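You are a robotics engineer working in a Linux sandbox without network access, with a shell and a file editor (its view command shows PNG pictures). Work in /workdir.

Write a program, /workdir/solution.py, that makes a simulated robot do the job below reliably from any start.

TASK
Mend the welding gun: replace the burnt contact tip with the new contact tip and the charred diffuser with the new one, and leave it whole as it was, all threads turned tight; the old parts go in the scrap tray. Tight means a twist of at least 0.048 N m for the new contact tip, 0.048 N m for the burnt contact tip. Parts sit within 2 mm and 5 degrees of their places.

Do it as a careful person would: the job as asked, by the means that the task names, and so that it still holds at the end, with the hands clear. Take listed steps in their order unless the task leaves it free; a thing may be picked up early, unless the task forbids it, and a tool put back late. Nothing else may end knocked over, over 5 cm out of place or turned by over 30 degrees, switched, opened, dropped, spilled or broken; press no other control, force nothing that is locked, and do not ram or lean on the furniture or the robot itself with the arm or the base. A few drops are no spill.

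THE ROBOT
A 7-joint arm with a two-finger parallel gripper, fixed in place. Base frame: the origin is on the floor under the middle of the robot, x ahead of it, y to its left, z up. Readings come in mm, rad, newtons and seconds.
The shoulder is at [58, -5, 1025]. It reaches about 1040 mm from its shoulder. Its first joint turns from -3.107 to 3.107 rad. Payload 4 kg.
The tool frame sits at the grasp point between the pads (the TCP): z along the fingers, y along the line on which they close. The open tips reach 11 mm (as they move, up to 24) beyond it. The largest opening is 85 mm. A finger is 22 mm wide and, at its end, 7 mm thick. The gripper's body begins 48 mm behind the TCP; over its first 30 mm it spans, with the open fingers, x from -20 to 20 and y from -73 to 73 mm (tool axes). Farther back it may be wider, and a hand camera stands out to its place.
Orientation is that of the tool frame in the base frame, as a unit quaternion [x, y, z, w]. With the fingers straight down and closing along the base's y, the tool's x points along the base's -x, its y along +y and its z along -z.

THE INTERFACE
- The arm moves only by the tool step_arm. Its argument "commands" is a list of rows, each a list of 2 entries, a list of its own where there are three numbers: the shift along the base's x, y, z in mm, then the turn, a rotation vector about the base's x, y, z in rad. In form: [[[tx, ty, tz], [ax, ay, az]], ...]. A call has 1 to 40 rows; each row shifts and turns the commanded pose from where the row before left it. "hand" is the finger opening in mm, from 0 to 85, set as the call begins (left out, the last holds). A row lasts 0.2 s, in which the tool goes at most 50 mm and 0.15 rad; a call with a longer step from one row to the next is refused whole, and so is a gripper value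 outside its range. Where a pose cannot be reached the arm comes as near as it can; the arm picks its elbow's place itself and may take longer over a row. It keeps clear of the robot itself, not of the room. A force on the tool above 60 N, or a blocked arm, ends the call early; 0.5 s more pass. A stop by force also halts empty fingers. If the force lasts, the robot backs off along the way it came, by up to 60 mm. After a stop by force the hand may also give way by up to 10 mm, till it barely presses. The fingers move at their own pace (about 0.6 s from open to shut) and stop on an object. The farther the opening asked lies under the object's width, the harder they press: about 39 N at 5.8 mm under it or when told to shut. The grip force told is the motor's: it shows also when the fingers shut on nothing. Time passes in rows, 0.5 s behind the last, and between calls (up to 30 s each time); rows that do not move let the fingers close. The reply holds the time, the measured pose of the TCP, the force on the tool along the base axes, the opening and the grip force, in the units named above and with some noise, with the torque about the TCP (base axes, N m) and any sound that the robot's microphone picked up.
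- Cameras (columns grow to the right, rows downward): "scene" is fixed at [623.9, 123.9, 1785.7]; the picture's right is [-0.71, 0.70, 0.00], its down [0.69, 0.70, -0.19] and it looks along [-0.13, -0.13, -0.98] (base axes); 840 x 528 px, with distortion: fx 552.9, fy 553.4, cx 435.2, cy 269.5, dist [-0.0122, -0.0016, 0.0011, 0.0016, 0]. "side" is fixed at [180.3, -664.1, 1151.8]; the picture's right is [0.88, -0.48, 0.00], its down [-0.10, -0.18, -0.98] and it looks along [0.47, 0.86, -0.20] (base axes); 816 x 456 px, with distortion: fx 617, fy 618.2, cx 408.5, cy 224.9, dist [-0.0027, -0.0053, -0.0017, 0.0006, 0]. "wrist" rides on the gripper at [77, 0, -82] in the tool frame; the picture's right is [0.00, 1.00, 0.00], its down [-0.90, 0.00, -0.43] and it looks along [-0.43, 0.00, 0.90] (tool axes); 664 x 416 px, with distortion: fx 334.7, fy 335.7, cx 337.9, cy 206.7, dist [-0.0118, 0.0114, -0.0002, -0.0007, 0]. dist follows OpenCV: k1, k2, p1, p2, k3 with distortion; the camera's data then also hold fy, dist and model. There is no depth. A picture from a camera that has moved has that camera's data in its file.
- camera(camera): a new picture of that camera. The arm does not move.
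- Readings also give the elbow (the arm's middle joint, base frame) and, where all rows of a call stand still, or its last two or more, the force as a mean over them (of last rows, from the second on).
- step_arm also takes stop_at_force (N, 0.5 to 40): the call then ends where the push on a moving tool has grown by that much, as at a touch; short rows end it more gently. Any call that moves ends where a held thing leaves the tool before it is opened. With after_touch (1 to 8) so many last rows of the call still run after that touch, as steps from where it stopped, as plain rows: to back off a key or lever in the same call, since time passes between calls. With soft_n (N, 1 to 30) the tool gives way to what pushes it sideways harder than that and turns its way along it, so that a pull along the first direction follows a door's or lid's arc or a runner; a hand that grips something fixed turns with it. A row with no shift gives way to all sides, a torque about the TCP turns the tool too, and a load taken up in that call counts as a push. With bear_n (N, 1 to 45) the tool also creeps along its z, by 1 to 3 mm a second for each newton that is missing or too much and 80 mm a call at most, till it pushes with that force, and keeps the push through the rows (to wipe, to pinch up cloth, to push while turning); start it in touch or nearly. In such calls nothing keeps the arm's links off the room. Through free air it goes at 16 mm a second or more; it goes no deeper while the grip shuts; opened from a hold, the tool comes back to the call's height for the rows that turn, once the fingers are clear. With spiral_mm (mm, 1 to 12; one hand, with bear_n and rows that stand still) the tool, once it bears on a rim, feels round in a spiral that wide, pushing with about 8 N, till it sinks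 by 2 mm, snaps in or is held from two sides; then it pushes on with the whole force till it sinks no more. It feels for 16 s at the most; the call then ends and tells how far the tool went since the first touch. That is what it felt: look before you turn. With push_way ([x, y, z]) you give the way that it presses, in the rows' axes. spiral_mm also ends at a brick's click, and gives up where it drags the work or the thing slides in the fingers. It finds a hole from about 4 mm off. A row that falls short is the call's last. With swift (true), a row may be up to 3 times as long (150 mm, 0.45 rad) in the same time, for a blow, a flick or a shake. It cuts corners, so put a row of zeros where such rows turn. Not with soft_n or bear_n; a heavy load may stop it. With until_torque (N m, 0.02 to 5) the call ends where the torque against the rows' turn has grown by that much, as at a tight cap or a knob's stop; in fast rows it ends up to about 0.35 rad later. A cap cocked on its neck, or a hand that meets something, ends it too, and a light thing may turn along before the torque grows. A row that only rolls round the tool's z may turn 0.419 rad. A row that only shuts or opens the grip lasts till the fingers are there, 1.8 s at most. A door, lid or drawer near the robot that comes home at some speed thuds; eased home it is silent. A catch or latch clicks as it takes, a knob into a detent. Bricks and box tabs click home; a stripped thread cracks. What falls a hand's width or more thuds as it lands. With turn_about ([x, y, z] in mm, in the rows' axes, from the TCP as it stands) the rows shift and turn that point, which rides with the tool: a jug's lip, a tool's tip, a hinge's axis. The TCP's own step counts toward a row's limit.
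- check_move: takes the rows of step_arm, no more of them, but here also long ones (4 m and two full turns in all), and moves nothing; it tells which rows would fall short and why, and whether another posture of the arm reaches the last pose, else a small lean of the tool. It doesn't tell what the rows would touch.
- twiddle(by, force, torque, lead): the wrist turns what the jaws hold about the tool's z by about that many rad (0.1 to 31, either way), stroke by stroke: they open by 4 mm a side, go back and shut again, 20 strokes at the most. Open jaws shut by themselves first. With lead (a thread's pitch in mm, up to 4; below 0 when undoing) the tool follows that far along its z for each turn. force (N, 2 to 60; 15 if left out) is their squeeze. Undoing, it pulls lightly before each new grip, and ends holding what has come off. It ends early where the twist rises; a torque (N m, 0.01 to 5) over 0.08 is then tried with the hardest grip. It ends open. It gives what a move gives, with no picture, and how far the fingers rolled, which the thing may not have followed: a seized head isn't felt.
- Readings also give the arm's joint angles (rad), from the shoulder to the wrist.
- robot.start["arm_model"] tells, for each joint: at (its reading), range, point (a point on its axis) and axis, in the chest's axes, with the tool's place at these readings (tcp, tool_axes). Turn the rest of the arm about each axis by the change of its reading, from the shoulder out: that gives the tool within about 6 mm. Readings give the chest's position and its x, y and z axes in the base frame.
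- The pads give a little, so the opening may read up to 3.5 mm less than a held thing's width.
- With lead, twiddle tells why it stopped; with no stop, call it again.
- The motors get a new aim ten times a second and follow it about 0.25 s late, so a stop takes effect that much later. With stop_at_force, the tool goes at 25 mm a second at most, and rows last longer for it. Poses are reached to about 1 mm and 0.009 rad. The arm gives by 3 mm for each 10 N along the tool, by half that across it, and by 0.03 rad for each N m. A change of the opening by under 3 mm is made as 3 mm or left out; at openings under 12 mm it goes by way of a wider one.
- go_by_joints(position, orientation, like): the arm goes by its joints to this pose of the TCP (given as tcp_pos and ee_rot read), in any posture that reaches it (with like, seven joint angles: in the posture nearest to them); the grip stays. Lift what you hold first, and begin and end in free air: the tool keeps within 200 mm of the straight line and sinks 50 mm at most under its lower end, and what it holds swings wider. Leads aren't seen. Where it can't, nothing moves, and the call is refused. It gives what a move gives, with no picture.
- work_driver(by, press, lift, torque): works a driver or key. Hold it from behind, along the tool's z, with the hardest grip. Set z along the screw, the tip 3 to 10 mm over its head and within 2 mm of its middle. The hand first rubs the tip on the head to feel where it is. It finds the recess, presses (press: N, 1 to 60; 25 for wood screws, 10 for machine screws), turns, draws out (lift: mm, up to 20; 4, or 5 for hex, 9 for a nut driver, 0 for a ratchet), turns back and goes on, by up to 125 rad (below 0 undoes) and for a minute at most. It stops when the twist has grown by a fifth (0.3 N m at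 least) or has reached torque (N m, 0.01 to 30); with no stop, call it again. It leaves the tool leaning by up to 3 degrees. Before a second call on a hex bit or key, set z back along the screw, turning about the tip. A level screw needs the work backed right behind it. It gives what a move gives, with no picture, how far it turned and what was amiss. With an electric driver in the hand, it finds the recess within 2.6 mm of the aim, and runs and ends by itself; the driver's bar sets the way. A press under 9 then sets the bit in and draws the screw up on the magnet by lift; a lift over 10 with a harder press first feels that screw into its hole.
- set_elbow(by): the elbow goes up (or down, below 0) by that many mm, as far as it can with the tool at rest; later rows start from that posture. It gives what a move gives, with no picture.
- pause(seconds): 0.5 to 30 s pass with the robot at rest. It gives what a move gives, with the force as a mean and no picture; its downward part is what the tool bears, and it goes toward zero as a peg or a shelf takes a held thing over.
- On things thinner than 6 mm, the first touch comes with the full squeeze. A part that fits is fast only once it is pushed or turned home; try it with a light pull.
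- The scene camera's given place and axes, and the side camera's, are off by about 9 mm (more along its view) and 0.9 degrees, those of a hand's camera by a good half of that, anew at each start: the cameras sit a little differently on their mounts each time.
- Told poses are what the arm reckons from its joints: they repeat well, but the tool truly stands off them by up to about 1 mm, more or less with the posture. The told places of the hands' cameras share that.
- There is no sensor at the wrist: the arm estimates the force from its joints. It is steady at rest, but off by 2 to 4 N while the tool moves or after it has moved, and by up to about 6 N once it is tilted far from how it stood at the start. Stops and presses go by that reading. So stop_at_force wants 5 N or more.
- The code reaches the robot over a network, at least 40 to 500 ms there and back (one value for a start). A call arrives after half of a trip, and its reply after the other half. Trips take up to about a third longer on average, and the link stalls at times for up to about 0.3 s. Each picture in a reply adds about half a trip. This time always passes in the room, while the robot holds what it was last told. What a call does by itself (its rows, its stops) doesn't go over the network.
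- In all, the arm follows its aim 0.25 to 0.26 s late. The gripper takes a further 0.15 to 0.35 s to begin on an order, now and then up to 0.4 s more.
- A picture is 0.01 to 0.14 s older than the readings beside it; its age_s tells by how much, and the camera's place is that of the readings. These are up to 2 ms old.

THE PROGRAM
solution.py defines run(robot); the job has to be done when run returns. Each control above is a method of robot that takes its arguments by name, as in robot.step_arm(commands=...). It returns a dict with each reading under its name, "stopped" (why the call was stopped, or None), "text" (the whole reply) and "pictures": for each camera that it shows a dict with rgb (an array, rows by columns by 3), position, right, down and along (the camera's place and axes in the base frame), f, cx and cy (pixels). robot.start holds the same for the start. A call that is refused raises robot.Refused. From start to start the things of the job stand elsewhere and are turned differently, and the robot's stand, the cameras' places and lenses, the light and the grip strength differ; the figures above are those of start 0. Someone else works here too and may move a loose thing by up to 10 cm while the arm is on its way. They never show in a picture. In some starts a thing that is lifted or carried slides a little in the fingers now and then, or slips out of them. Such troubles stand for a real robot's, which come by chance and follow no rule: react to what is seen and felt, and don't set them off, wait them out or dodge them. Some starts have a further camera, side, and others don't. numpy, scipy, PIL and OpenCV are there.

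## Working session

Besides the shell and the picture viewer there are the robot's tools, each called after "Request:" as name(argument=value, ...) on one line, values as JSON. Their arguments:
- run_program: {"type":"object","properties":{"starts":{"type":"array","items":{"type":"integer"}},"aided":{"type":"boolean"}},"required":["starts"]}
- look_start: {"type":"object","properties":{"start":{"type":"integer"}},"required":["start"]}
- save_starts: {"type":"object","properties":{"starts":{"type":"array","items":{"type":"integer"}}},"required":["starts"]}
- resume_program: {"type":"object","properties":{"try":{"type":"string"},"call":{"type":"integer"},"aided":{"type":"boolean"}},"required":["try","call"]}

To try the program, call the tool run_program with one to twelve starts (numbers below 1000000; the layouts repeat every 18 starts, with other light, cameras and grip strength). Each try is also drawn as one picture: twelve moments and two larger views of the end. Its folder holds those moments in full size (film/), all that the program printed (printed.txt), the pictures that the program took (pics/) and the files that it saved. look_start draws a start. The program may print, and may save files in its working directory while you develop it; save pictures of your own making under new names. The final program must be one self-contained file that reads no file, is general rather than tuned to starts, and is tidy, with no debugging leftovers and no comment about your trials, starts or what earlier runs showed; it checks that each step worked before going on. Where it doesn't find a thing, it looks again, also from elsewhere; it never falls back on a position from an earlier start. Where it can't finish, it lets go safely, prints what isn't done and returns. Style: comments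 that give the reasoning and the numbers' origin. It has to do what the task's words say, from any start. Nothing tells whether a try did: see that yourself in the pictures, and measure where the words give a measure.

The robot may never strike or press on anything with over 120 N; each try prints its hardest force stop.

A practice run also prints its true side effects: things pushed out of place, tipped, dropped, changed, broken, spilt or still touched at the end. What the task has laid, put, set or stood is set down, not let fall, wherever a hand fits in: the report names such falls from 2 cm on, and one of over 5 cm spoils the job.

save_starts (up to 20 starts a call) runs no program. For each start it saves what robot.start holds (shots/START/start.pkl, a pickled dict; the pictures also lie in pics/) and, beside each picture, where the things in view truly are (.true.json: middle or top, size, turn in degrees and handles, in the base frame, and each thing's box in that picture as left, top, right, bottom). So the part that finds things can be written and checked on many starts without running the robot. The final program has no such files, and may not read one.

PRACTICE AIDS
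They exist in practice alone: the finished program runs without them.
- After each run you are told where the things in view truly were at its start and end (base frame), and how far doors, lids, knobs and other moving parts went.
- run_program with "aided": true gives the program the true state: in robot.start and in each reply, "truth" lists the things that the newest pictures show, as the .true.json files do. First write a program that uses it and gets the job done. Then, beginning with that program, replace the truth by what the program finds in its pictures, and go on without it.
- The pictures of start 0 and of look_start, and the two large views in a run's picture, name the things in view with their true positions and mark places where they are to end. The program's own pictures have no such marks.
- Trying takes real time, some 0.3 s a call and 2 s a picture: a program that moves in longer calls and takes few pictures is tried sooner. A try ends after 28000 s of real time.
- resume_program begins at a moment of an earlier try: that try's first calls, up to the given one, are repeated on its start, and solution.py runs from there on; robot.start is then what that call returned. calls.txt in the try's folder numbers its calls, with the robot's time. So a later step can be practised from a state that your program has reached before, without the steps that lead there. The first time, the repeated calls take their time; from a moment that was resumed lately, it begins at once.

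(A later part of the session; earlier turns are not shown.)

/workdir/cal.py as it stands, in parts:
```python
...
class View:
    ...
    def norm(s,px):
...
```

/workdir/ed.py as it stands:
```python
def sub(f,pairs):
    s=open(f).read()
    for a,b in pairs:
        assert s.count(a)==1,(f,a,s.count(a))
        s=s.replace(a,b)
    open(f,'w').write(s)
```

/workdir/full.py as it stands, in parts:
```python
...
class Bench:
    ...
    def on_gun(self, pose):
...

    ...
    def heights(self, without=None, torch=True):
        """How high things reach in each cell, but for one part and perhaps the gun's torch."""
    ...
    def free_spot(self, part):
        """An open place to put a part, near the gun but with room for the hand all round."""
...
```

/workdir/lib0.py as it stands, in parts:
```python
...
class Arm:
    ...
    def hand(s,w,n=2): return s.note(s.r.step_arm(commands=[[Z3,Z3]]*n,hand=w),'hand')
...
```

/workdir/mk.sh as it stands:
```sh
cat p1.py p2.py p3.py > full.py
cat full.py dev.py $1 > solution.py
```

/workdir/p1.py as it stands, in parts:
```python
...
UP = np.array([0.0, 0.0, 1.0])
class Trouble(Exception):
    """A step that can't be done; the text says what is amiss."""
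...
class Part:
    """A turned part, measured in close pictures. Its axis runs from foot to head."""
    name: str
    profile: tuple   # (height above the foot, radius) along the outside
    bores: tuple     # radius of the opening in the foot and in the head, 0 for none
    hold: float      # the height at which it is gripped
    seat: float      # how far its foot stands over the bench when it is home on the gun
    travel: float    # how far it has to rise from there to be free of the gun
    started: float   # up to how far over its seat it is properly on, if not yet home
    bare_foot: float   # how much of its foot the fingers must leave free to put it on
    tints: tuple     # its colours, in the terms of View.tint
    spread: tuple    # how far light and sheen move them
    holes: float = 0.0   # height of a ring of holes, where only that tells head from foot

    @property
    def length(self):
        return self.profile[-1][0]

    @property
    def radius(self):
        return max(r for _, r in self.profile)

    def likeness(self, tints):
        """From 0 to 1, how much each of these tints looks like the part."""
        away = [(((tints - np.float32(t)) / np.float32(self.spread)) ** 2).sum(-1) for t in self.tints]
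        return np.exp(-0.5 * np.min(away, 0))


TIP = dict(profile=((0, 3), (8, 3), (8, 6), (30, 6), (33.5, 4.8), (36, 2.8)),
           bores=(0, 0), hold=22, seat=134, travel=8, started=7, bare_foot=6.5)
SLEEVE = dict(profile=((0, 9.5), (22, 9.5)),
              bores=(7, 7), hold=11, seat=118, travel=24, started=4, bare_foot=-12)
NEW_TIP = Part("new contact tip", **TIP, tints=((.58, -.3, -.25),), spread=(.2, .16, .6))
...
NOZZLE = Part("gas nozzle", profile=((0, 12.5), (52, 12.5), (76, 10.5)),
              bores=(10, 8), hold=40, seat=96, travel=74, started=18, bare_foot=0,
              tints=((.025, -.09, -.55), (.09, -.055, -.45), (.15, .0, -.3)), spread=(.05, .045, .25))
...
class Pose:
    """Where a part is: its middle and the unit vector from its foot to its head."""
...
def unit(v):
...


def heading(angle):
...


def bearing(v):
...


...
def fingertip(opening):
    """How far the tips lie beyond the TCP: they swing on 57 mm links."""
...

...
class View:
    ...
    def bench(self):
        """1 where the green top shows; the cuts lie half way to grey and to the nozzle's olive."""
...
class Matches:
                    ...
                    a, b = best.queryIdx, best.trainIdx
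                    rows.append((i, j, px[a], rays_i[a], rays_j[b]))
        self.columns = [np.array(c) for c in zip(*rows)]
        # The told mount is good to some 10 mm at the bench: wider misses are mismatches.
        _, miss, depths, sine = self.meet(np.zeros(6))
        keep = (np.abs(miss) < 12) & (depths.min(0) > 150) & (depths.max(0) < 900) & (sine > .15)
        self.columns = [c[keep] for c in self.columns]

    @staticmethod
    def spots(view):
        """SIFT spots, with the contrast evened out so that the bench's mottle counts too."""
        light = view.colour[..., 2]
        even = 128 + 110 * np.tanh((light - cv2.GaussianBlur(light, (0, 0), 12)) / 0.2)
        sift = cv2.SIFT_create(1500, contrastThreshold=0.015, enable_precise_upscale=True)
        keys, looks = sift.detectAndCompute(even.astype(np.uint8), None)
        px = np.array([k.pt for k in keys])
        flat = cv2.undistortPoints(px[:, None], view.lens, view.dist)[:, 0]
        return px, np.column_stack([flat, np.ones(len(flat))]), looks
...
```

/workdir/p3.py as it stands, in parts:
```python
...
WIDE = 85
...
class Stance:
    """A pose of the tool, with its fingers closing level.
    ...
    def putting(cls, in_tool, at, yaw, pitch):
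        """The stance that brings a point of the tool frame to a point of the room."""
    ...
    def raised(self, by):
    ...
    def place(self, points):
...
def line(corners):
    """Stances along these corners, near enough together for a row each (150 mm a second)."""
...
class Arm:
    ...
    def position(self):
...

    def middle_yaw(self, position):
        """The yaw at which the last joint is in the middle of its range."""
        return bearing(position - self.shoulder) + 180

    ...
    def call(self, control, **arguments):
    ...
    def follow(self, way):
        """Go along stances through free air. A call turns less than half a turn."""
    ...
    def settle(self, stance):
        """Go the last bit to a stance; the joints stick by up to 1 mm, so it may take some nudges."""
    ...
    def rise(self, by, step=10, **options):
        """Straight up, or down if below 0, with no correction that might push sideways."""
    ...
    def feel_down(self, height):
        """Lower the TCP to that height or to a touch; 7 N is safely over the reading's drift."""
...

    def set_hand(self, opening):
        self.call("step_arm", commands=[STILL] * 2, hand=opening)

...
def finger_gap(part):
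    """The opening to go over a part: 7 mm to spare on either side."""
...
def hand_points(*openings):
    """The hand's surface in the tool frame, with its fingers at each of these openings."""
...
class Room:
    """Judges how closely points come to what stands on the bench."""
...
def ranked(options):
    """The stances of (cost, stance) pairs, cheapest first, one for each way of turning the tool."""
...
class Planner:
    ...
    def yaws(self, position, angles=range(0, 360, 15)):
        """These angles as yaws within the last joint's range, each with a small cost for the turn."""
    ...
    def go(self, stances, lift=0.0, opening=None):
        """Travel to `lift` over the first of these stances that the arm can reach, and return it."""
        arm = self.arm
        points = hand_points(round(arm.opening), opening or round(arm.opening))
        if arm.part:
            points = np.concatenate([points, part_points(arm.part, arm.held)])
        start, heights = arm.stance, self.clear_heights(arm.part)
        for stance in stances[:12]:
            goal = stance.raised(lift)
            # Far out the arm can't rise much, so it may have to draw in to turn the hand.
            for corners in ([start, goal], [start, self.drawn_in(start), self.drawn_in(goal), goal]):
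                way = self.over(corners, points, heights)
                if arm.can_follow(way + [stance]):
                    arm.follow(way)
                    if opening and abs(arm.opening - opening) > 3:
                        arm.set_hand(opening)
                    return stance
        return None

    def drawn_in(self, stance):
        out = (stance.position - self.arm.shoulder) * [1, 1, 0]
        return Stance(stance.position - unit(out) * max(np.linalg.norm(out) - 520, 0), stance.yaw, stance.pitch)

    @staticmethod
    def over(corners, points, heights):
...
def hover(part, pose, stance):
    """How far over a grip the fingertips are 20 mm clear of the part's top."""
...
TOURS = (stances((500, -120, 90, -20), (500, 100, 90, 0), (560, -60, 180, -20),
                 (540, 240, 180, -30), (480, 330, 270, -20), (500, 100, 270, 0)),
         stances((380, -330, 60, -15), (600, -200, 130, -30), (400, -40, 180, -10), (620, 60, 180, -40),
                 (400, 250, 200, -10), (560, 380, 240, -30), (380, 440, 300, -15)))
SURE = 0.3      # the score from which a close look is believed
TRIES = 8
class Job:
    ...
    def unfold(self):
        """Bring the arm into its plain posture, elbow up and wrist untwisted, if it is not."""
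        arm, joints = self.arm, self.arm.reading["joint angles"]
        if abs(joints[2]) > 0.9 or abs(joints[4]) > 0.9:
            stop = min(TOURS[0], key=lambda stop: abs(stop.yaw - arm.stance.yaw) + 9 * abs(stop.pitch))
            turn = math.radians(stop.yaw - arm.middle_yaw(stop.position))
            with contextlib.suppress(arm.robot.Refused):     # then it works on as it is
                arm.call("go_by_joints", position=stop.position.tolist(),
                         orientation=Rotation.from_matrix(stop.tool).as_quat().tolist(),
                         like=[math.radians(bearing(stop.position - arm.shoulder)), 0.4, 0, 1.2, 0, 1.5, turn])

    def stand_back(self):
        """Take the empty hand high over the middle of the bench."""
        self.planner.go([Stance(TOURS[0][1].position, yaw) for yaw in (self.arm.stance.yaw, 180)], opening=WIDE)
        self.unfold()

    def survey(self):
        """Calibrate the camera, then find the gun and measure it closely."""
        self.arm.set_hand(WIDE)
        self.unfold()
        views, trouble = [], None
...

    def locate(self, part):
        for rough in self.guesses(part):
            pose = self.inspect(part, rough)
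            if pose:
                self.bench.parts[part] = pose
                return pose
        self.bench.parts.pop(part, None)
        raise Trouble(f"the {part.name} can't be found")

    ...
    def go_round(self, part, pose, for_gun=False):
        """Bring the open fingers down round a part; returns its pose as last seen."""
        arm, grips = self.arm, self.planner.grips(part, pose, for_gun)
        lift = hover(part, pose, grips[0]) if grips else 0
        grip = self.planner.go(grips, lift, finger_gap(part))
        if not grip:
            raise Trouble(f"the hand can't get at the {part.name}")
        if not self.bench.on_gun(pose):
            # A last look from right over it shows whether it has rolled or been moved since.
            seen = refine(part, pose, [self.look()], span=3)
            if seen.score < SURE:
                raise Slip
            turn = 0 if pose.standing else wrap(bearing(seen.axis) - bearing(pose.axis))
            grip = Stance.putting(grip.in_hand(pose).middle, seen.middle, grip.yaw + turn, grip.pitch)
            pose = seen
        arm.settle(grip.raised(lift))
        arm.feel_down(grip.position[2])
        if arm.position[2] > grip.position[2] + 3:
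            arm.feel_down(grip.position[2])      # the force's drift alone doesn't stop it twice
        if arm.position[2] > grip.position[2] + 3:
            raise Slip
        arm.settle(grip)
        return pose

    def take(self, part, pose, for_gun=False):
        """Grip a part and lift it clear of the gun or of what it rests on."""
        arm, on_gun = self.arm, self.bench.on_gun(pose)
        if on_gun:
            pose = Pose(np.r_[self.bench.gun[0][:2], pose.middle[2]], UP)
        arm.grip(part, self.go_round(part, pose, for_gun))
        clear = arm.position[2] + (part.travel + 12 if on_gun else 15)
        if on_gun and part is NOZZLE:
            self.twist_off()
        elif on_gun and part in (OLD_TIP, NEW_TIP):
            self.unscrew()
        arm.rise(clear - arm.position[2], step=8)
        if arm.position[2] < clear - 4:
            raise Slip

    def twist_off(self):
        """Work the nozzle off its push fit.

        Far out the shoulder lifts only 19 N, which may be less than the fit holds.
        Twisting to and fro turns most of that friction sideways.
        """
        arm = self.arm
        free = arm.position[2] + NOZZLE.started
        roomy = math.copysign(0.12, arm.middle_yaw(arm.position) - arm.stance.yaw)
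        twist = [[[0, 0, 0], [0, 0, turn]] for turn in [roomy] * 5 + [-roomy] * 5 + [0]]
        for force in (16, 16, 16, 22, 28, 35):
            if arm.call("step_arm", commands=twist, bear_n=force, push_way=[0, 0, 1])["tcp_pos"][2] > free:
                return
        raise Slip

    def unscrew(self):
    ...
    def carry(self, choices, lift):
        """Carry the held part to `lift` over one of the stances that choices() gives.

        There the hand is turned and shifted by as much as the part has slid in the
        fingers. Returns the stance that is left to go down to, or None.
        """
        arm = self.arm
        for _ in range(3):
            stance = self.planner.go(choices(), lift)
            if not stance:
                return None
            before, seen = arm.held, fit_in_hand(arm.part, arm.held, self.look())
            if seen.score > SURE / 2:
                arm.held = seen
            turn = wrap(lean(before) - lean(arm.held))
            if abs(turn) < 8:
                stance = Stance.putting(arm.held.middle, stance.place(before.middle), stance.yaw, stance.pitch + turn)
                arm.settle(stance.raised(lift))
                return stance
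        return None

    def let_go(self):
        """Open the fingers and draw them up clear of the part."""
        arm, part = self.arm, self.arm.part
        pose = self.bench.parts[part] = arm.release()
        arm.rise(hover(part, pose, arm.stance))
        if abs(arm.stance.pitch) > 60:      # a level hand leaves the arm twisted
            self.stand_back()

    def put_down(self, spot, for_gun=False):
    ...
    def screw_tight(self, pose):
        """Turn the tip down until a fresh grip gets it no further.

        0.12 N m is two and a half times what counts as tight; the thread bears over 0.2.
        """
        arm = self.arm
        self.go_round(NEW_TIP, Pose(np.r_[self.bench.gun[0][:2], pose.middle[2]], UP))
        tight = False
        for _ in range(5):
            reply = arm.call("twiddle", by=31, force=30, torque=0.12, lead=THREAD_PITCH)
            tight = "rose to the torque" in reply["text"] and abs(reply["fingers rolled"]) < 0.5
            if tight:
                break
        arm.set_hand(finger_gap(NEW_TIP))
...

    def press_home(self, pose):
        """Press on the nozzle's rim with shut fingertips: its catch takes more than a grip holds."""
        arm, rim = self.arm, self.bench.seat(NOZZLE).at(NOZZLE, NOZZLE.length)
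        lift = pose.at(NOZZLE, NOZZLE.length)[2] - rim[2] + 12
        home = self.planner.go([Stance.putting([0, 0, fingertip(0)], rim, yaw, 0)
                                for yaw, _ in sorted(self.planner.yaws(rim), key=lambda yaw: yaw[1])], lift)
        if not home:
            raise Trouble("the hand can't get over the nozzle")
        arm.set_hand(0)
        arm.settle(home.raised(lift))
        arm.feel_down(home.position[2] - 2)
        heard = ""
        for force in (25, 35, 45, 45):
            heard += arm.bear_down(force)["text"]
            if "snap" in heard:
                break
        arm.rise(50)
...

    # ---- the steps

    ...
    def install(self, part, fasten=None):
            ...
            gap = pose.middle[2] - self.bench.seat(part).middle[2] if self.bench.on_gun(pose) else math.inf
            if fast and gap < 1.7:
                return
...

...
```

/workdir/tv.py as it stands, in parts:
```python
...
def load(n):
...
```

```bash
cd /workdir && ls runs runs/021_start31 && grep -n "carry\|grip\|go_by\|check\|put_on\|screw\|install\|Stopped" runs/021_start31/printed.txt | cut -c1-220 | tail -50; tail -5 runs/021_start31/calls.txt | cut -c1-300
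```

```text
runs:
002_start9
003_start9
004_start9
005_start9
006_start9
007_start9
008_start9
009_start9
010_start9
011_start18
011_start19
011_start20
011_start21
011_start22
011_start23
011_start24
011_start25
011_start26
012_start27
012_start28
012_start29
012_start30
012_start31
012_start32
012_start33
012_start34
012_start35
013_start9
014_start19
015_start19
016_start19
017_start18
017_start19
017_start20
017_start21
018_start21
019_start21
020_start21
021_start21
021_start22
021_start23
021_start24
021_start25
021_start26
021_start27
021_start28
021_start29
021_start30
021_start31
021_start35
022_start21
022_start22
022_start23
022_start24
022_start26
022_start28
022_start29
022_start30

runs/021_start31:
calls.txt
film
film.png
pics
printed.txt
rec.pkl
solution.py
2:   #2 6s go_by_joints {'position': [500.0, 100.0, 1090.0]} [499.7, 100.3, 1090.3] F [1.0, -0.7, 0.1] w 85.2 
8:  grip gas nozzle [629.6  50.7 891.3] yaw 90 pitch -0 w 25.2 f 44 [ 0.1 -0.  18. ] 0
12:  carry -> (array([494. ,  16.1, 795.2]), 90, 0) [ 0.3  0.6  0.4  1.9 -0.4  0.7 -1.2]
18:  grip burnt contact tip [629.4  50.7 912.2] yaw 180 pitch 0 w 12.0 f 44 [ 0.3  0.  20.9] -0
21:  grip burnt contact tip [630.   50.3 924.6] yaw 370 pitch 0 w 12.0 f 44 [ 0.2 -0.  20.7] -0
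24:  carry -> (array([489.4, 324.9, 784.7]), 285, 1) [ 0.5  0.8 -0.3  1.5  0.3  0.9  0.9]
30:  grip charred diffuser [630.3  50.8 884.8] yaw 180 pitch -0 w 18.8 f 44 [-0.7  0.  16.5] 0
33:  carry -> (array([464.8, 273.9, 771.1]), 210, -2) [ 0.6  0.7 -0.   1.7  0.   0.6 -0.1]
37:install #109 299s new diffuser
42:  grip new diffuser [528.2 149.3 767.1] yaw 210 pitch -0 w 19.2 f 44 [-0.8  0.  16.8] 0
43:put_on #126 323s
45:  carry -> (array([630.2,  50.9, 885. ]), 210, -1) [ 0.   0.7 -0.1  1.2  0.   1.2  0.4]
50:install #141 346s new contact tip
55:  grip new contact tip [770.3 -50.1 765.2] yaw 245 pitch -0 w 12.0 f 44 [-4.5  0.  19.9] 90
56:put_on #160 378s
58:  carry -> (array([624.4,  70.2, 896. ]), 105, -89) [ 0.9  1.3  0.5  1.2 -2.2 -1.5  0.8]
62:screw_tight #180 416s
68:screw_tight #200 566s
72:install #214 596s gas nozzle
76:      check: would fall short: row 15 (row 15: joint 6, 7 at its end (1 is at the shoulder); short by 7.0 mm and 0.122 rad; another posture of the arm reaches the 
77:      check: would fall short: row 16, 17 (row 16: joint 6, 7 at its end (1 is at the shoulder); short by 5.0 mm and 0.105 rad; another posture of the arm reaches 
78:      check: would fall short: row 13, 14, 15, 16 (row 13: joint 6, 7 at its end (1 is at the shoulder); short by 8.0 mm and 0.087 rad; another posture of the arm 
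79:      check: would fall short: row 14, 15, 16, 17 (row 14: joint 6, 7 at its end (1 is at the shoulder); short by 7.0 mm and 0.087 rad; another posture of the arm 
81:      check: would fall short: row 12, 13, 14, 15 (row 12: joint 6, 7 at its end (1 is at the shoulder); short by 1.0 mm and 0.052 rad; another posture of the arm 
82:      check: would fall short: row 13, 14, 15, 16 (row 13: joint 6, 7 at its end (1 is at the shoulder); short by 1.0 mm and 0.052 rad; another posture of the arm 
85:      check: would fall short: row 13, 14, 15, 16, 17, 18, 19, 20, 21, 22 (row 13: joint 6, 7 at its end (1 is at the shoulder); short by 11.0 mm and 0.175 rad; an
86:      check: would fall short: row 14, 15, 16, 17, 18, 19, 20, 21, 22, 23, 24 (row 14: joint 6, 7 at its end (1 is at the shoulder); short by 6.0 mm and 0.122 rad;
87:      check: would fall short: row 12, 13, 14, 15, 16, 17, 18, 19, 20, 21, 22 (row 12: joint 7 at its end (1 is at the shoulder); short by 2.0 mm and 0.262 rad; an
88:      check: would fall short: row 16, 17, 18, 19, 20, 21, 22, 23, 24, 25, 26 (row 16: joint 6, 7 at its end (1 is at the shoulder); short by 2.0 mm and 0.14 rad; 
91:      check: would fall short: row 11, 12, 13, 14, 15, 16, 17, 18, 19, 20, 21, 22, 23, 24 (row 11: joint 7 at its end (1 is at the shoulder); short by 0.0 mm and 0
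95:      check: would fall short: row 6, 7, 8, 9, 10, 11 (row 6: joint 6, 7 at its end (1 is at the shoulder); short by 19.0 mm and 0.122 rad; another posture of the 
96:      check: would fall short: row 12, 13, 14, 15, 16 (row 12: joint 6, 7 at its end (1 is at the shoulder); short by 12.0 mm and 0.087 rad; another posture of the
100:      check: would fall short: row 17, 18, 19, 20, 21, 22, 23, 24, 25, 26, 27, 28 (row 17: joint 6, 7 at its end (1 is at the shoulder); short by 11.0 mm and 0.122
101:      check: would fall short: row 19, 20, 21, 22, 23, 24, 25, 26, 27, 28, 29, 30, 31, 32 (row 19: joint 6, 7 at its end (1 is at the shoulder); short by 8.0 mm an
102:      check: would fall short: row 17, 18, 19, 20, 21, 22, 23, 24, 25, 26, 27, 28, 29, 30, 31, 32, 33 (row 17: joint 6, 7 at its end (1 is at the shoulder); short 
103:      check: would fall short: row 10, 11, 12, 13, 14, 15, 16, 17, 18, 19, 20 (row 10: joint 6, 7 at its end (1 is at the shoulder); short by 12.0 mm and 0.209 rad
104:      check: would fall short: row 14, 15, 16, 17, 18, 19, 20, 21, 22, 23, 24, 25, 26, 27, 28 (row 14: joint 6, 7 at its end (1 is at the shoulder); short by 1.0 m
105:      check: would fall short: row 22, 23, 24, 25, 26, 27, 28, 29, 30, 31, 32, 33, 34, 35 (row 22: joint 6, 7 at its end (1 is at the shoulder); short by 1.0 mm an
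106:      check: would fall short: row 15, 16, 17, 18, 19, 20, 21, 22, 23, 24, 25, 26, 27, 28, 29, 30, 31, 32, 33 (row 15: joint 7 at its end (1 is at the shoulder); s
107:      check: would fall short: row 12, 13, 14, 15, 16, 17, 18, 19, 20, 21, 22 (row 12: joint 6, 7 at its end (1 is at the shoulder); short by 1.0 mm and 0.244 rad;
108:      check: would fall short: row 15 (row 15: joint 7 at its end (1 is at the shoulder); short by 2.0 mm and 0.07 rad; another posture of the arm reaches the last
109:      check: would fall short: row 23 (row 23: joint 7 at its end (1 is at the shoulder); short by 27.0 mm and 0.0 rad; another posture of the arm reaches the last
110:      check: would fall short: row 16, 17, 18, 19, 20 (row 16: joint 7 at its end (1 is at the shoulder); short by 0.0 mm and 0.122 rad; another posture of the arm
111:      check: would fall short: row 23, 24, 25, 26, 27, 28 (row 23: joint 6, 7 at its end (1 is at the shoulder); short by 0.0 mm and 0.122 rad; another posture of 
112:      check: would fall short: row 15, 16, 17, 18, 19, 20, 21, 22, 23, 24 (row 15: joint 7 at its end (1 is at the shoulder); short by 1.0 mm and 0.07 rad; another
113:      check: would fall short: row 22, 23, 24, 25, 26, 27, 28, 29, 30, 31, 32 (row 22: joint 7 at its end (1 is at the shoulder); short by 0.0 mm and 0.087 rad; an
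114:      check: would fall short: row 15, 16, 17, 18, 19, 20, 21, 22, 23, 24, 25, 26, 27, 28 (row 15: joint 7 at its end (1 is at the shoulder); short by 2.0 mm and 0
115:      check: would fall short: row 22, 23, 24, 25, 26, 27, 28, 29, 30, 31, 32, 33, 34, 35, 36 (row 22: joint 7 at its end (1 is at the shoulder); short by 0.0 mm a
118:      check: would fall short: row 11, 12, 13, 14, 15, 16, 17, 18, 19, 20, 21, 22, 23, 24 (row 11: joint 7 at its end (1 is at the shoulder); short by 0.0 mm and 0
121:Stopped: the gas nozzle can't be found. Not done: press the nozzle home; see that the old parts are still in the tray.
321 738.7 s step_arm
322 744.0 s step_arm
323 744.1 s camera
324 746.5 s check_move
325 751.3 s step_arm
```

```bash
cd /workdir && ls -t a*.py | head -3; cat a9.py | head -70; python3 - <<'E'
import pickle
s=pickle.load(open('shots/13/start.pkl','rb'))
print(s['arm_model'])
E
```

```text
a9.py
a8.py
a7.py
from rv import *
import json
R,V=loadrec('runs/021_start35')
out=[V[26].rgb[...,::-1],V[27].rgb[...,::-1]]
def side(n):
    S=pickle.load(open(f'shots/{n}/start.pkl','rb')); p=S['pictures'].get('side')
    if p is None: return None
    t=[x for x in json.load(open(glob.glob(f'shots/{n}/pics/*side.true.json')[0])) if x.get('name')=='gas nozzle'] if False else None
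    return p
ims=[]
for n in range(18):
    p=side(n)
    if p is None: continue
    D=pickle.load(open(f'data/{n+18}.pkl','rb')); T=D['truth']; T=T if isinstance(T,dict) else {t['name']:t for t in T if 'centre' in t}
    g=np.array(T['gas nozzle']['centre'])+[0,30,-60]; c=(g-p['position'])@np.column_stack([p['right'],p['down'],p['along']])
    u=int(p['cx']+p['f']*c[0]/c[2]); v=int(p['cy']+p['f']*c[1]/c[2])
    im=cv2.copyMakeBorder(p['rgb'][...,::-1],100,100,100,100,0)[v+20:v+180,u+17:u+183]
    print(n,p['position'],c[2]/p['f'])
    ims.append(cv2.resize(im,(332,320),interpolation=cv2.INTER_CUBIC))
cv2.imwrite('v/a.png',np.vstack([np.hstack(out),np.hstack(ims[:4]),np.hstack(ims[4:8])]))
{'at': [2.0361, -0.30299, 1.34338, 1.51617, 0.29391, 1.68791, 2.47331], 'range': [[-3.05433, 3.05433], [-2.19911, 2.19911], [-3.05433, 3.05433], [0.03491, 2.53073], [-3.05433, 3.05433], [-2.04204, 2.04204], [-3.05433, 3.05433]], 'point': [[60.0, 0.0, -128.4], [64.8, 2.4, 0.0], [98.7, -50.8, 200.8], [122.9, -102.3, 403.5], [281.6, 30.4, 430.2], [364.1, 95.6, 442.8], [364.0, 96.4, 275.3]], 'axis': [[0.0, 0.0, 1.0], [-0.8937, -0.4488, 0.0], [-0.1339, 0.2666, -0.9545], [-0.6188, 0.7298, 0.2907], [-0.7802, -0.614, -0.1193], [-0.6187, 0.7856, 0.0031], [0.0001, -0.004, 1.0]], 'slides': [False, False, False, False, False, False, False], 'tcp': [364.0, 96.9, 133.3], 'tool_axes': [[-1.0, 0.0012, 0.0001], [0.0012, 1.0, 0.004], [-0.0001, 0.004, -1.0]]}
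```

```bash
cd /workdir && python3 - <<'E'
from ed import sub
sub('p1.py',[
("""    started: float   # up to how far over its seat it is properly on, if not yet home
""","""    started: float   # up to how far over its seat it is properly on, if not yet home
    home: float      # and up to how far over it a part that is home may be measured
"""),
("hold=22, seat=134, travel=8, started=7, bare_foot=6.5)","hold=22, seat=134, travel=8, started=7, home=3.2, bare_foot=6.5)"),
("hold=11, seat=118, travel=24, started=4, bare_foot=-12)","hold=11, seat=118, travel=24, started=4, home=2, bare_foot=-12)"),
("travel=74, started=18, bare_foot=0,","travel=74, started=18, home=2, bare_foot=0,"),
])
sub('p3.py',[
# flipped wrist
("""    def middle_yaw(self, position):""",
"""    @property
    def flipped(self):
        \"\"\"Whether the forearm has rolled over, so that the wrist bends the other way.\"\"\"
        joints = self.reading["joint angles"]
        return abs(joints[4]) > math.pi / 2 and joints[5] < 0

    def middle_yaw(self, position):"""),
("""    def set_hand(self, opening):""",
"""    def twist(self, force):
        \"\"\"Twist to and fro by 0.6 rad while pulling up with that force, or pushing down if below 0.

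        This turns most of a push fit's friction sideways. Far out the shoulder lifts only
        19 N and the pads hold some 30 N, and the nozzle's fit may take more than either.
        \"\"\"
        roomy = math.copysign(0.12, self.middle_yaw(self.position) - self.stance.yaw)
        rows = [[[0, 0, 0], [0, 0, turn]] for turn in [roomy] * 5 + [-roomy] * 5 + [0]]
        return self.call("step_arm", commands=rows, bear_n=abs(force), push_way=[0, 0, math.copysign(1, force)])

    def go_by_joints(self, stance):
        \"\"\"Go to a stance in the plain posture: elbow up, neither upper arm nor forearm rolled.\"\"\"
        swing, roll = bearing(stance.position - self.shoulder), stance.yaw - self.middle_yaw(stance.position)
        self.call("go_by_joints", position=stance.position.tolist(),
                  orientation=Rotation.from_matrix(stance.tool).as_quat().tolist(),
                  like=[math.radians(swing), 0.3, 0, 1.4, 0, 1.5 + math.radians(stance.pitch), math.radians(roll)])
        self.meant_yaw = stance.yaw

    def set_hand(self, opening):"""),
("""            # Far out the arm can't rise much, so it may have to draw in to turn the hand.
            for corners in ([start, goal], [start, self.drawn_in(start), self.drawn_in(goal), goal]):
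                way""","""            # Far out the arm can't rise much, so it may have to draw in to turn the hand.
            routes = [[start, goal], [start, self.drawn_in(start), self.drawn_in(goal), goal]]
            # A steeply leaning hand that turned could pass in line with the forearm and flip it.
            if max(abs(start.pitch), abs(goal.pitch)) > 40 and abs(goal.yaw - start.yaw) > 20:
                del routes[0]
            for corners in routes:
                way"""),
("""    def drawn_in(self, stance):
        out = (stance.position - self.arm.shoulder) * [1, 1, 0]
        return Stance(stance.position - unit(out) * max(np.linalg.norm(out) - 520, 0), stance.yaw, stance.pitch)
""","""    def drawn_in(self, stance):
        \"\"\"The stance with the hand upright and no more than 520 mm out from the shoulder.\"\"\"
        out = (stance.position - self.arm.shoulder) * [1, 1, 0]
        return Stance(stance.position - unit(out) * max(np.linalg.norm(out) - 520, 0), stance.yaw)
"""),
("""        arm, joints = self.arm, self.arm.reading["joint angles"]
        if abs(joints[2]) > 0.9 or abs(joints[4]) > 0.9:
            stop = min(TOURS[0], key=lambda stop: abs(stop.yaw - arm.stance.yaw) + 9 * abs(stop.pitch))
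            turn = math.radians(stop.yaw - arm.middle_yaw(stop.position))
            with contextlib.suppress(arm.robot.Refused):     # then it works on as it is
                arm.call("go_by_joints", position=stop.position.tolist(),
                         orientation=Rotation.from_matrix(stop.tool).as_quat().tolist(),
                         like=[math.radians(bearing(stop.position - arm.shoulder)), 0.4, 0, 1.2, 0, 1.5, turn])

    def stand_back(self):
        \"\"\"Take the empty hand high over the middle of the bench.\"\"\"
        self.planner.go([Stance(TOURS[0][1].position, yaw) for yaw in (self.arm.stance.yaw, 180)], opening=WIDE)
        self.unfold()
""","""        arm, joints = self.arm, self.arm.reading["joint angles"]
        with contextlib.suppress(arm.robot.Refused):     # then it works on as it is
            if arm.flipped:
                # The forearm can roll back only with the hand in line with it, or the tool swings wide.
                start, ahead = arm.stance, np.array([600.0, 0, 1150])
                yaw = 360 * round((start.yaw - math.degrees(joints[6])) / 360)
                arm.follow(line([start, Stance(start.position, yaw), Stance(ahead, yaw, 54)])[1:])
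                arm.go_by_joints(Stance(ahead, 180, -54))
                arm.follow(line([arm.stance, Stance(MIDDLE, 180)])[1:])
            elif abs(joints[2]) > 0.9 or abs(joints[4]) > 0.9:
                arm.go_by_joints(Stance(MIDDLE, 90 if arm.stance.yaw < 180 else 270))

    def stand_back(self):
        \"\"\"Take the hand high over the middle of the bench, and the arm into its plain posture.\"\"\"
        yaw = self.arm.stance.yaw
        self.planner.go([Stance(MIDDLE, yaw + turn) for turn in (0, -60, 60)])
        self.unfold()
"""),
("""SURE = 0.3 ""","""MIDDLE = np.array([500.0, 100, 1090])
SURE = 0.3 """),
("""    def locate(self, part):
""","""    def locate(self, part):
        if self.arm.flipped or abs(self.arm.stance.pitch) > 60:     # a level hand leaves the arm twisted
            self.stand_back()
"""),
("""        arm.rise(hover(part, pose, arm.stance))
        if abs(arm.stance.pitch) > 60:      # a level hand leaves the arm twisted
            self.stand_back()
""","""        arm.rise(hover(part, pose, arm.stance))
"""),
("""        \"\"\"Work the nozzle off its push fit.

        Far out the shoulder lifts only 19 N, which may be less than the fit holds.
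        Twisting to and fro turns most of that friction sideways.
        \"\"\"
        arm = self.arm
        free = arm.position[2] + NOZZLE.started
        roomy = math.copysign(0.12, arm.middle_yaw(arm.position) - arm.stance.yaw)
        twist = [[[0, 0, 0], [0, 0, turn]] for turn in [roomy] * 5 + [-roomy] * 5 + [0]]
        for force in (16, 16, 16, 22, 28, 35):
            if arm.call("step_arm", commands=twist, bear_n=force, push_way=[0, 0, 1])["tcp_pos"][2] > free:
                return
        raise Slip
""","""        \"\"\"Work the nozzle off its push fit.\"\"\"
        free = self.arm.position[2] + NOZZLE.started
        for force in (16, 16, 16, 22, 28, 35):
            if self.arm.twist(force)["tcp_pos"][2] > free:
                return
        raise Slip
"""),
("""        arm, on_gun = self.arm, self.bench.on_gun(pose)
        if on_gun:
            pose = Pose(np.r_[self.bench.gun[0][:2], pose.middle[2]], UP)
        arm.grip(""","""        arm, on_gun = self.arm, self.bench.on_gun(pose)
        arm.grip("""),
("""        arm, grips = self.arm, self.planner.grips(part, pose, for_gun)
        lift = hover(part, pose, grips[0]) if grips else 0
        grip = self.planner.go(grips, lift, finger_gap(part))
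        if not grip:
            raise Trouble(f"the hand can't get at the {part.name}")
        if not self.bench.on_gun(pose):
""","""        arm, on_gun = self.arm, self.bench.on_gun(pose)
        if on_gun:      # the gun's axis is known better than one part shows it
            pose = Pose(np.r_[self.bench.gun[0][:2], pose.middle[2]], UP)
        grips = self.planner.grips(part, pose, for_gun)
        lift = hover(part, pose, grips[0]) if grips else 0
        grip = self.planner.go(grips, lift, finger_gap(part))
        if not grip:
            self.pull_clear(part, pose)
            raise Slip
        if not on_gun:
"""),
("""    def take(self, part, pose, for_gun=False):""",
"""    def pull_clear(self, part, pose):
        \"\"\"Take a part that lies close along something by its two ends, and lay it in the open.\"\"\"
        arm, gap, lift = self.arm, min(part.length + 14, WIDE), 2 * part.radius + 20
        grip = not pose.standing and self.planner.go(self.planner.end_grips(part, pose, gap), lift, gap)
        if not grip:
            raise Trouble(f"the hand can't get at the {part.name}")
        arm.settle(grip.raised(lift))
        arm.feel_down(grip.position[2])
        arm.settle(grip.raised(arm.position[2] - grip.position[2]))
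        arm.set_hand(0)
        shift = self.bench.free_spot(part) + part.radius * UP - pose.middle
        rest = Stance(arm.position + shift, grip.yaw, grip.pitch)
        if arm.opening > part.length / 2 and self.planner.go([rest], lift):
            arm.feel_down(rest.position[2])
        arm.set_hand(gap)
        arm.rise(lift)

    def take(self, part, pose, for_gun=False):"""),
("""    @staticmethod
    def hold_cost(""","""    def end_grips(self, part, pose, gap):
        \"\"\"Stances to take a lying part by its ends, with the fingertips 1.7 mm over what it lies on.\"\"\"
        room, points = Room(self.bench.heights(without=part)), hand_points(gap, part.length)
        options = []
        for (yaw, cost), pitch, across in itertools.product(
                self.yaws(pose.middle, bearing(pose.axis) + np.array([90, 270])), range(-36, 37, 12), (0, -6, 6)):
            cos, sin, _ = heading(pitch)
            depth = (part.radius - 1.7 - 11 * abs(sin) + across * sin) / cos
            stance = Stance.putting([across, 0, fingertip(part.length) - depth], pose.middle, yaw, pitch)
            if depth > 0:
                options.append((cost + abs(pitch) / 6 - depth + room.cost(stance.place(points)), stance))
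        return ranked(options)

    @staticmethod
    def hold_cost("""),
("""        self.go_round(NEW_TIP, Pose(np.r_[self.bench.gun[0][:2], pose.middle[2]], UP))
""","""        self.go_round(NEW_TIP, pose)
"""),
("""            if fast and gap < 1.7:""","""            if fast and gap < part.home:"""),
("""        for _ in range(3):
            stance = self.planner.go(choices(), lift)
""","""        for _ in range(3):
            if arm.flipped:
                self.stand_back()
            stance = self.planner.go(choices(), lift)
"""),
])
s=open('p3.py').read()
a=s.index("    def press_home(self, pose):"); b=s.index("    # ---- the steps")
s=s[:a]+'''    def press_home(self, pose):
        """Twist the nozzle down until its catch snaps, and once more for the last millimetre."""
        arm, snapped = self.arm, False
        arm.grip(NOZZLE, self.go_round(NOZZLE, pose))
        start = arm.position[2]
        for force in (14, 17, 20, 24, 28):
            snapped = "snap" in arm.twist(-force)["text"]
            if snapped:
                arm.twist(-force)
                break
        # One that doesn't move under the hardest push was home before.
        home = snapped or start - arm.position[2] < 1.5
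        self.let_go()
        return home

'''+s[b:]
open('p3.py','w').write(s)
E
cat > x3.py <<'E'
def _run(robot):
    job=Job(robot); arm=job.arm
    print(arm.position, arm.stance.yaw, arm.stance.pitch, arm.reading['joint angles'], arm.flipped)
    s=arm.stance
    arm.follow(line([s, s.raised(60), Stance(MIDDLE,s.yaw)])[1:])
    print(arm.position, arm.stance.yaw, arm.stance.pitch, arm.reading['joint angles'], arm.flipped)
    job.unfold()
    print(arm.position, arm.stance.yaw, arm.stance.pitch, arm.reading['joint angles'], arm.flipped)
E
sh mk.sh x3.py; python3 -c "import full"; sed -n 176,184p runs/021_start31/calls.txt; sed -n 58,72p runs/021_start31/printed.txt | cut -c1-250
```

```text
176 411.1 s step_arm
177 411.2 s camera
178 411.4 s check_move
179 415.5 s step_arm
180 415.6 s camera
181 416.3 s check_move
182 418.0 s step_arm
183 419.6 s step_arm
184 422.6 s step_arm
  carry -> (array([624.4,  70.2, 896. ]), 105, -89) [ 0.9  1.3  0.5  1.2 -2.2 -1.5  0.8]
   #169 398s step_arm {'bear_n': 8, 'spiral_mm': 4} [624.0, 68.4, 900.7] F [0.1, 0.3, 2.7] w 12.0 the tool went since the first touch: [-0.3, -2.4, -3.0] | stopped in row 8: it sank and bears again, or is held from two sides
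   refine new contact tip [30, 31] [629.2  50.5 897.2] d [-0.4 -0.1  6. ] 0.47  err [-0.8  0.5  0.2] tilt 0
  inspect new contact tip -> (array([629.2,  50.5, 897.2]), '0.47', ' err [-0.8  0.5  0.2] tilt 0')
screw_tight #180 416s
   #189 492s twiddle {'by': 31, 'force': 30, 'torque': 0.12, 'lead': 1.25} [629.2, 50.4, 912.5] F [1.1, -1.7, -0.5] w 18.4 fingers rolled: 17.977 | strokes: 6
   #190 541s twiddle {'by': 31, 'force': 30, 'torque': 0.12, 'lead': 1.25} [628.7, 50.3, 911.1] F [0.0, -0.5, 0.4] w 18.4 fingers rolled: 7.208 | strokes: 5 | stopped: the twist at the wrist rose to the torque asked for
   #191 553s twiddle {'by': 31, 'force': 30, 'torque': 0.12, 'lead': 1.25} [628.6, 50.3, 911.0] F [0.2, 0.0, 0.7] w 18.4 fingers rolled: 0.035 | strokes: 2 | stopped: the twist at the wrist rose to the torque asked for
   refine new contact tip [32, 33] [629.2  50.8 893.3] d [-0.4  0.2  2. ] 0.45  err [-0.8  0.8  1.3] tilt 0
  inspect new contact tip -> (array([629.2,  50.8, 893.3]), '0.45', ' err [-0.8  0.8  1.3] tilt 0')
screw_tight #200 566s
   #205 585s twiddle {'by': 31, 'force': 30, 'torque': 0.12, 'lead': 1.25} [629.3, 50.6, 913.6] F [0.8, -0.2, 1.2] w 18.8 fingers rolled: 0.035 | strokes: 2 | stopped: the twist at the wrist rose to the torque asked for
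   refine new contact tip [34, 35] [629.2  50.6 892.9] d [-0.4  0.   1.7] 0.44  err [-0.8  0.6  0.9] tilt 0
  inspect new contact tip -> (array([629.2,  50.6, 892.9]), '0.44', ' err [-0.8  0.6  0.9] tilt 0')
install #214 596s gas nozzle
```

Request:
resume_program(try="021_start31", call=213, aided=true)

```text
start 31: the program ran to its end; ended at 616 s after 4 calls; force stops 0; side effects: none; picture: runs/023_start31/film.png
truly, at the start (base frame, mm): new diffuser middle [528.0, 148.0, 751.0], turned 56.0 degrees; new contact tip middle [769.0, -55.0, 746.0], turned -116.0 degrees; gas nozzle middle [630.0, 50.0, 874.0], turned -90.0 degrees; burnt contact tip middle [630.0, 50.0, 892.0], turned -90.0 degrees; scrap tray top [479.0, 304.0, 744.0], turned -108.0 degrees
truly, at the end (base frame, mm): new diffuser middle [630.0, 50.0, 869.0], turned 57.0 degrees; new contact tip middle [630.0, 50.0, 892.0], turned 101.0 degrees; gas nozzle middle [495.0, 16.0, 778.0], turned -90.0 degrees; burnt contact tip middle [491.0, 324.0, 762.0], turned -168.0 degrees; charred diffuser middle [466.0, 274.0, 755.0], turned -60.0 degrees; scrap tray top [479.0, 304.0, 744.0], turned -108.0 degrees; scrap tray middle [479.0, 304.0, 754.0], turned -108.0 degrees
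[629.4  49.9 953.9] 59.90334512307837 -0.8822311626522529 [-0.33, 0.904, -1.025, 1.119, -2.393, -1.485, 0.492] True
[ 499.2  100.2 1090.4] 59.90239538146392 0.313161311259788 [-0.438, 0.574, -1.211, 1.29, -2.609, -1.616, 0.363] True
[ 500.8  100.4 1090.1] 180.34354343820945 0.22883767439647554 [-0.201, 0.412, -0.668, 1.286, 0.248, 1.529, -0.431] False
cpu 0 elbow 1381 {}
```

```bash
cd /workdir && sh mk.sh && python3 -c "import full"
```

```text
(no output)
```

Request:
run_program(starts=[35,23,30,31,32,33,34,36], aided=true)

```text
start 35: the program ran to its end; ended at 727 s after 295 calls; force stops 0; side effects: none; picture: runs/024_start35/film.png
truly, at the start (base frame, mm): new diffuser middle [548.0, 86.0, 751.0], turned 9.0 degrees; new contact tip middle [626.0, 142.0, 746.0], turned 176.0 degrees; gas nozzle middle [680.0, 150.0, 874.0], turned -90.0 degrees; burnt contact tip middle [680.0, 150.0, 892.0], turned -90.0 degrees; scrap tray top [563.0, 351.0, 744.0], turned -83.0 degrees
truly, at the end (base frame, mm): new diffuser middle [680.0, 150.0, 869.0], turned 15.0 degrees; new contact tip middle [680.0, 150.0, 892.0], turned -91.0 degrees; gas nozzle middle [680.0, 150.0, 874.0], turned -92.0 degrees; burnt contact tip middle [561.0, 378.0, 762.0], turned -123.0 degrees; charred diffuser middle [565.0, 323.0, 755.0], turned -91.0 degrees; scrap tray top [563.0, 351.0, 744.0], turned -83.0 degrees; scrap tray middle [563.0, 351.0, 754.0], turned -83.0 degrees
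The gun is mended and the old parts are in the scrap tray.
cpu 35 elbow 989 {'LOST': 1, 'take #': 7, 'snap': 1}

start 23: the program ran to its end; ended at 761 s after 266 calls; force stops 0; side effects: none; picture: runs/024_start23/film.png
truly, at the start (base frame, mm): new diffuser middle [588.0, 121.0, 751.0], turned -69.0 degrees; new contact tip middle [559.0, 261.0, 746.0], turned 158.0 degrees; gas nozzle middle [630.0, 200.0, 874.0], turned -90.0 degrees; burnt contact tip middle [630.0, 200.0, 892.0], turned -90.0 degrees; scrap tray top [481.0, 454.0, 744.0], turned -94.0 degrees; scrap tray middle [481.0, 454.0, 754.0], turned -94.0 degrees
truly, at the end (base frame, mm): new diffuser middle [630.0, 200.0, 869.0], turned -70.0 degrees; new contact tip middle [630.0, 200.0, 892.0], turned -97.0 degrees; gas nozzle middle [630.0, 200.0, 874.0], turned -91.0 degrees; burnt contact tip middle [481.0, 479.0, 762.0], turned -121.0 degrees; charred diffuser middle [478.0, 426.0, 755.0], turned -90.0 degrees; scrap tray top [481.0, 454.0, 744.0], turned -94.0 degrees
The gun is mended and the old parts are in the scrap tray.
cpu 33 elbow 1001 {'take #': 6, 'snap': 1}

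start 30: the program ran to its end; ended at 739 s after 286 calls; force stops 0; side effects: none; picture: runs/024_start30/film.png
truly, at the start (base frame, mm): new diffuser middle [761.0, 10.0, 751.0], turned -59.0 degrees; new contact tip middle [602.0, -111.0, 746.0], turned 87.0 degrees; gas nozzle middle [680.0, 150.0, 874.0], turned -90.0 degrees; burnt contact tip middle [680.0, 150.0, 892.0], turned -90.0 degrees; scrap tray top [573.0, 365.0, 744.0], turned -123.0 degrees
truly, at the end (base frame, mm): new diffuser middle [680.0, 150.0, 869.0], turned -58.0 degrees; new contact tip middle [680.0, 150.0, 892.0], turned 124.0 degrees; gas nozzle middle [680.0, 150.0, 874.0], turned -88.0 degrees; burnt contact tip middle [587.0, 385.0, 762.0], turned -58.0 degrees; charred diffuser middle [556.0, 336.0, 755.0], turned -135.0 degrees; scrap tray top [573.0, 365.0, 744.0], turned -123.0 degrees; scrap tray middle [573.0, 365.0, 754.0], turned -123.0 degrees
The gun is mended and the old parts are in the scrap tray.
cpu 33 elbow 1023 {'take #': 6, 'snap': 1}

start 31: the program ran to its end; ended at 687 s after 260 calls; force stops 0; side effects: none; picture: runs/024_start31/film.png
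truly, at the start (base frame, mm): new diffuser middle [528.0, 148.0, 751.0], turned 56.0 degrees; new contact tip middle [769.0, -55.0, 746.0], turned -116.0 degrees; gas nozzle middle [630.0, 50.0, 874.0], turned -90.0 degrees; burnt contact tip middle [630.0, 50.0, 892.0], turned -90.0 degrees; scrap tray top [479.0, 304.0, 744.0], turned -108.0 degrees
truly, at the end (base frame, mm): new diffuser middle [630.0, 50.0, 869.0], turned 57.0 degrees; new contact tip middle [630.0, 50.0, 892.0], turned 116.0 degrees; gas nozzle middle [630.0, 50.0, 874.0], turned -88.0 degrees; burnt contact tip middle [490.0, 327.0, 762.0], turned -167.0 degrees; charred diffuser middle [468.0, 274.0, 755.0], turned -73.0 degrees; scrap tray top [479.0, 304.0, 744.0], turned -108.0 degrees; scrap tray middle [479.0, 304.0, 754.0], turned -108.0 degrees
The gun is mended and the old parts are in the scrap tray.
cpu 32 elbow 1040 {'take #': 6, 'snap': 1}

start 32: the program ran to its end; ended at 764 s after 259 calls; force stops 0; side effects: none; picture: runs/024_start32/film.png
truly, at the start (base frame, mm): new diffuser middle [637.0, -198.0, 751.0], turned -133.0 degrees; new contact tip middle [470.0, -39.0, 746.0], turned -18.0 degrees; gas nozzle middle [580.0, 50.0, 874.0], turned -90.0 degrees; burnt contact tip middle [580.0, 50.0, 892.0], turned -90.0 degrees; scrap tray top [465.0, 211.0, 744.0], turned -105.0 degrees; scrap tray middle [465.0, 211.0, 754.0], turned -105.0 degrees
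truly, at the end (base frame, mm): new diffuser middle [580.0, 50.0, 869.0], turned -133.0 degrees; new contact tip middle [580.0, 50.0, 892.0], turned -89.0 degrees; gas nozzle middle [580.0, 50.0, 874.0], turned -89.0 degrees; burnt contact tip middle [473.0, 234.0, 762.0], turned -151.0 degrees; charred diffuser middle [458.0, 185.0, 755.0], turned -75.0 degrees; scrap tray top [465.0, 211.0, 744.0], turned -105.0 degrees; scrap tray middle [465.0, 211.0, 754.0], turned -105.0 degrees; leaflet middle [798.0, 81.0, 873.0], turned -95.0 degrees
The gun is mended and the old parts are in the scrap tray.
cpu 32 elbow 1032 {'take #': 6, 'snap': 1}

start 33: the program ran to its end; ended at 745 s after 282 calls; force stops 0; side effects: none; picture: runs/024_start33/film.png
truly, at the start (base frame, mm): new diffuser middle [526.0, -38.0, 751.0], turned -9.0 degrees; new contact tip middle [458.0, 129.0, 746.0], turned 18.0 degrees; gas nozzle middle [580.0, 150.0, 874.0], turned -90.0 degrees; burnt contact tip middle [580.0, 150.0, 892.0], turned -90.0 degrees; scrap tray top [432.0, 285.0, 744.0], turned -67.0 degrees; scrap tray middle [432.0, 285.0, 754.0], turned -67.0 degrees
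truly, at the end (base frame, mm): new diffuser middle [580.0, 150.0, 869.0], turned -8.0 degrees; new contact tip middle [580.0, 150.0, 892.0], turned 169.0 degrees; gas nozzle middle [580.0, 150.0, 874.0], turned -87.0 degrees; burnt contact tip middle [420.0, 310.0, 762.0], turned -120.0 degrees; charred diffuser middle [442.0, 259.0, 755.0], turned -63.0 degrees; scrap tray top [432.0, 285.0, 744.0], turned -67.0 degrees; scrap tray middle [432.0, 285.0, 754.0], turned -67.0 degrees
The gun is mended and the old parts are in the scrap tray.
cpu 35 elbow 1056 {'take #': 7, 'snap': 1}

start 34: the program ran to its end; ended at 786 s after 272 calls; force stops 0; side effects: none; picture: runs/024_start34/film.png
truly, at the start (base frame, mm): new diffuser middle [670.0, 158.0, 751.0], turned -145.0 degrees; new contact tip middle [630.0, -162.0, 746.0], turned 169.0 degrees; gas nozzle middle [580.0, 150.0, 874.0], turned -90.0 degrees; burnt contact tip middle [580.0, 150.0, 892.0], turned -90.0 degrees; scrap tray top [474.0, 418.0, 744.0], turned -54.0 degrees
truly, at the end (base frame, mm): new diffuser middle [580.0, 150.0, 869.0], turned -145.0 degrees; new contact tip middle [580.0, 150.0, 892.0], turned 118.0 degrees; gas nozzle middle [580.0, 150.0, 874.0], turned -88.0 degrees; burnt contact tip middle [456.0, 442.0, 762.0], turned -122.0 degrees; charred diffuser middle [491.0, 393.0, 755.0], turned -120.0 degrees; scrap tray top [474.0, 418.0, 744.0], turned -54.0 degrees; leaflet middle [862.0, 116.0, 873.0], turned -77.0 degrees
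The gun is mended and the old parts are in the scrap tray.
cpu 34 elbow 1105 {'LOST': 1, 'take #': 7, 'snap': 1}

start 36: the program ran to its end; ended at 266 s after 122 calls; force stops 0; side effects: none; picture: runs/024_start36/film.png
truly, at the start (base frame, mm): new diffuser middle [745.0, 43.0, 751.0], turned 163.0 degrees; new contact tip middle [564.0, 83.0, 746.0], turned -168.0 degrees; gas nozzle middle [680.0, 100.0, 874.0], turned -90.0 degrees; burnt contact tip middle [680.0, 100.0, 892.0], turned -90.0 degrees; scrap tray top [536.0, 230.0, 744.0], turned -111.0 degrees; scrap tray middle [536.0, 230.0, 754.0], turned -111.0 degrees
truly, at the end (base frame, mm): new diffuser middle [745.0, 43.0, 751.0], turned 163.0 degrees; new contact tip middle [564.0, 83.0, 746.0], turned -168.0 degrees; gas nozzle middle [604.0, 46.0, 753.0], turned 171.0 degrees; burnt contact tip middle [680.0, 100.0, 892.0], turned -90.0 degrees; charred diffuser middle [680.0, 100.0, 869.0], turned -90.0 degrees; scrap tray top [536.0, 230.0, 744.0], turned -111.0 degrees; scrap tray middle [536.0, 230.0, 754.0], turned -111.0 degrees
Stopped: the gas nozzle can't be found. Not done: take off the nozzle; scrap the burnt tip; scrap the charred diffuser; put on the new diffuser; screw in the new tip; press the nozzle home; see that the old parts are still in the tray.
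cpu 35 elbow 1138 {'LOST': 1, 'LOOK_OVER': 2, 'left the tool': 1, '-> None': 7, 'take #': 1}
```

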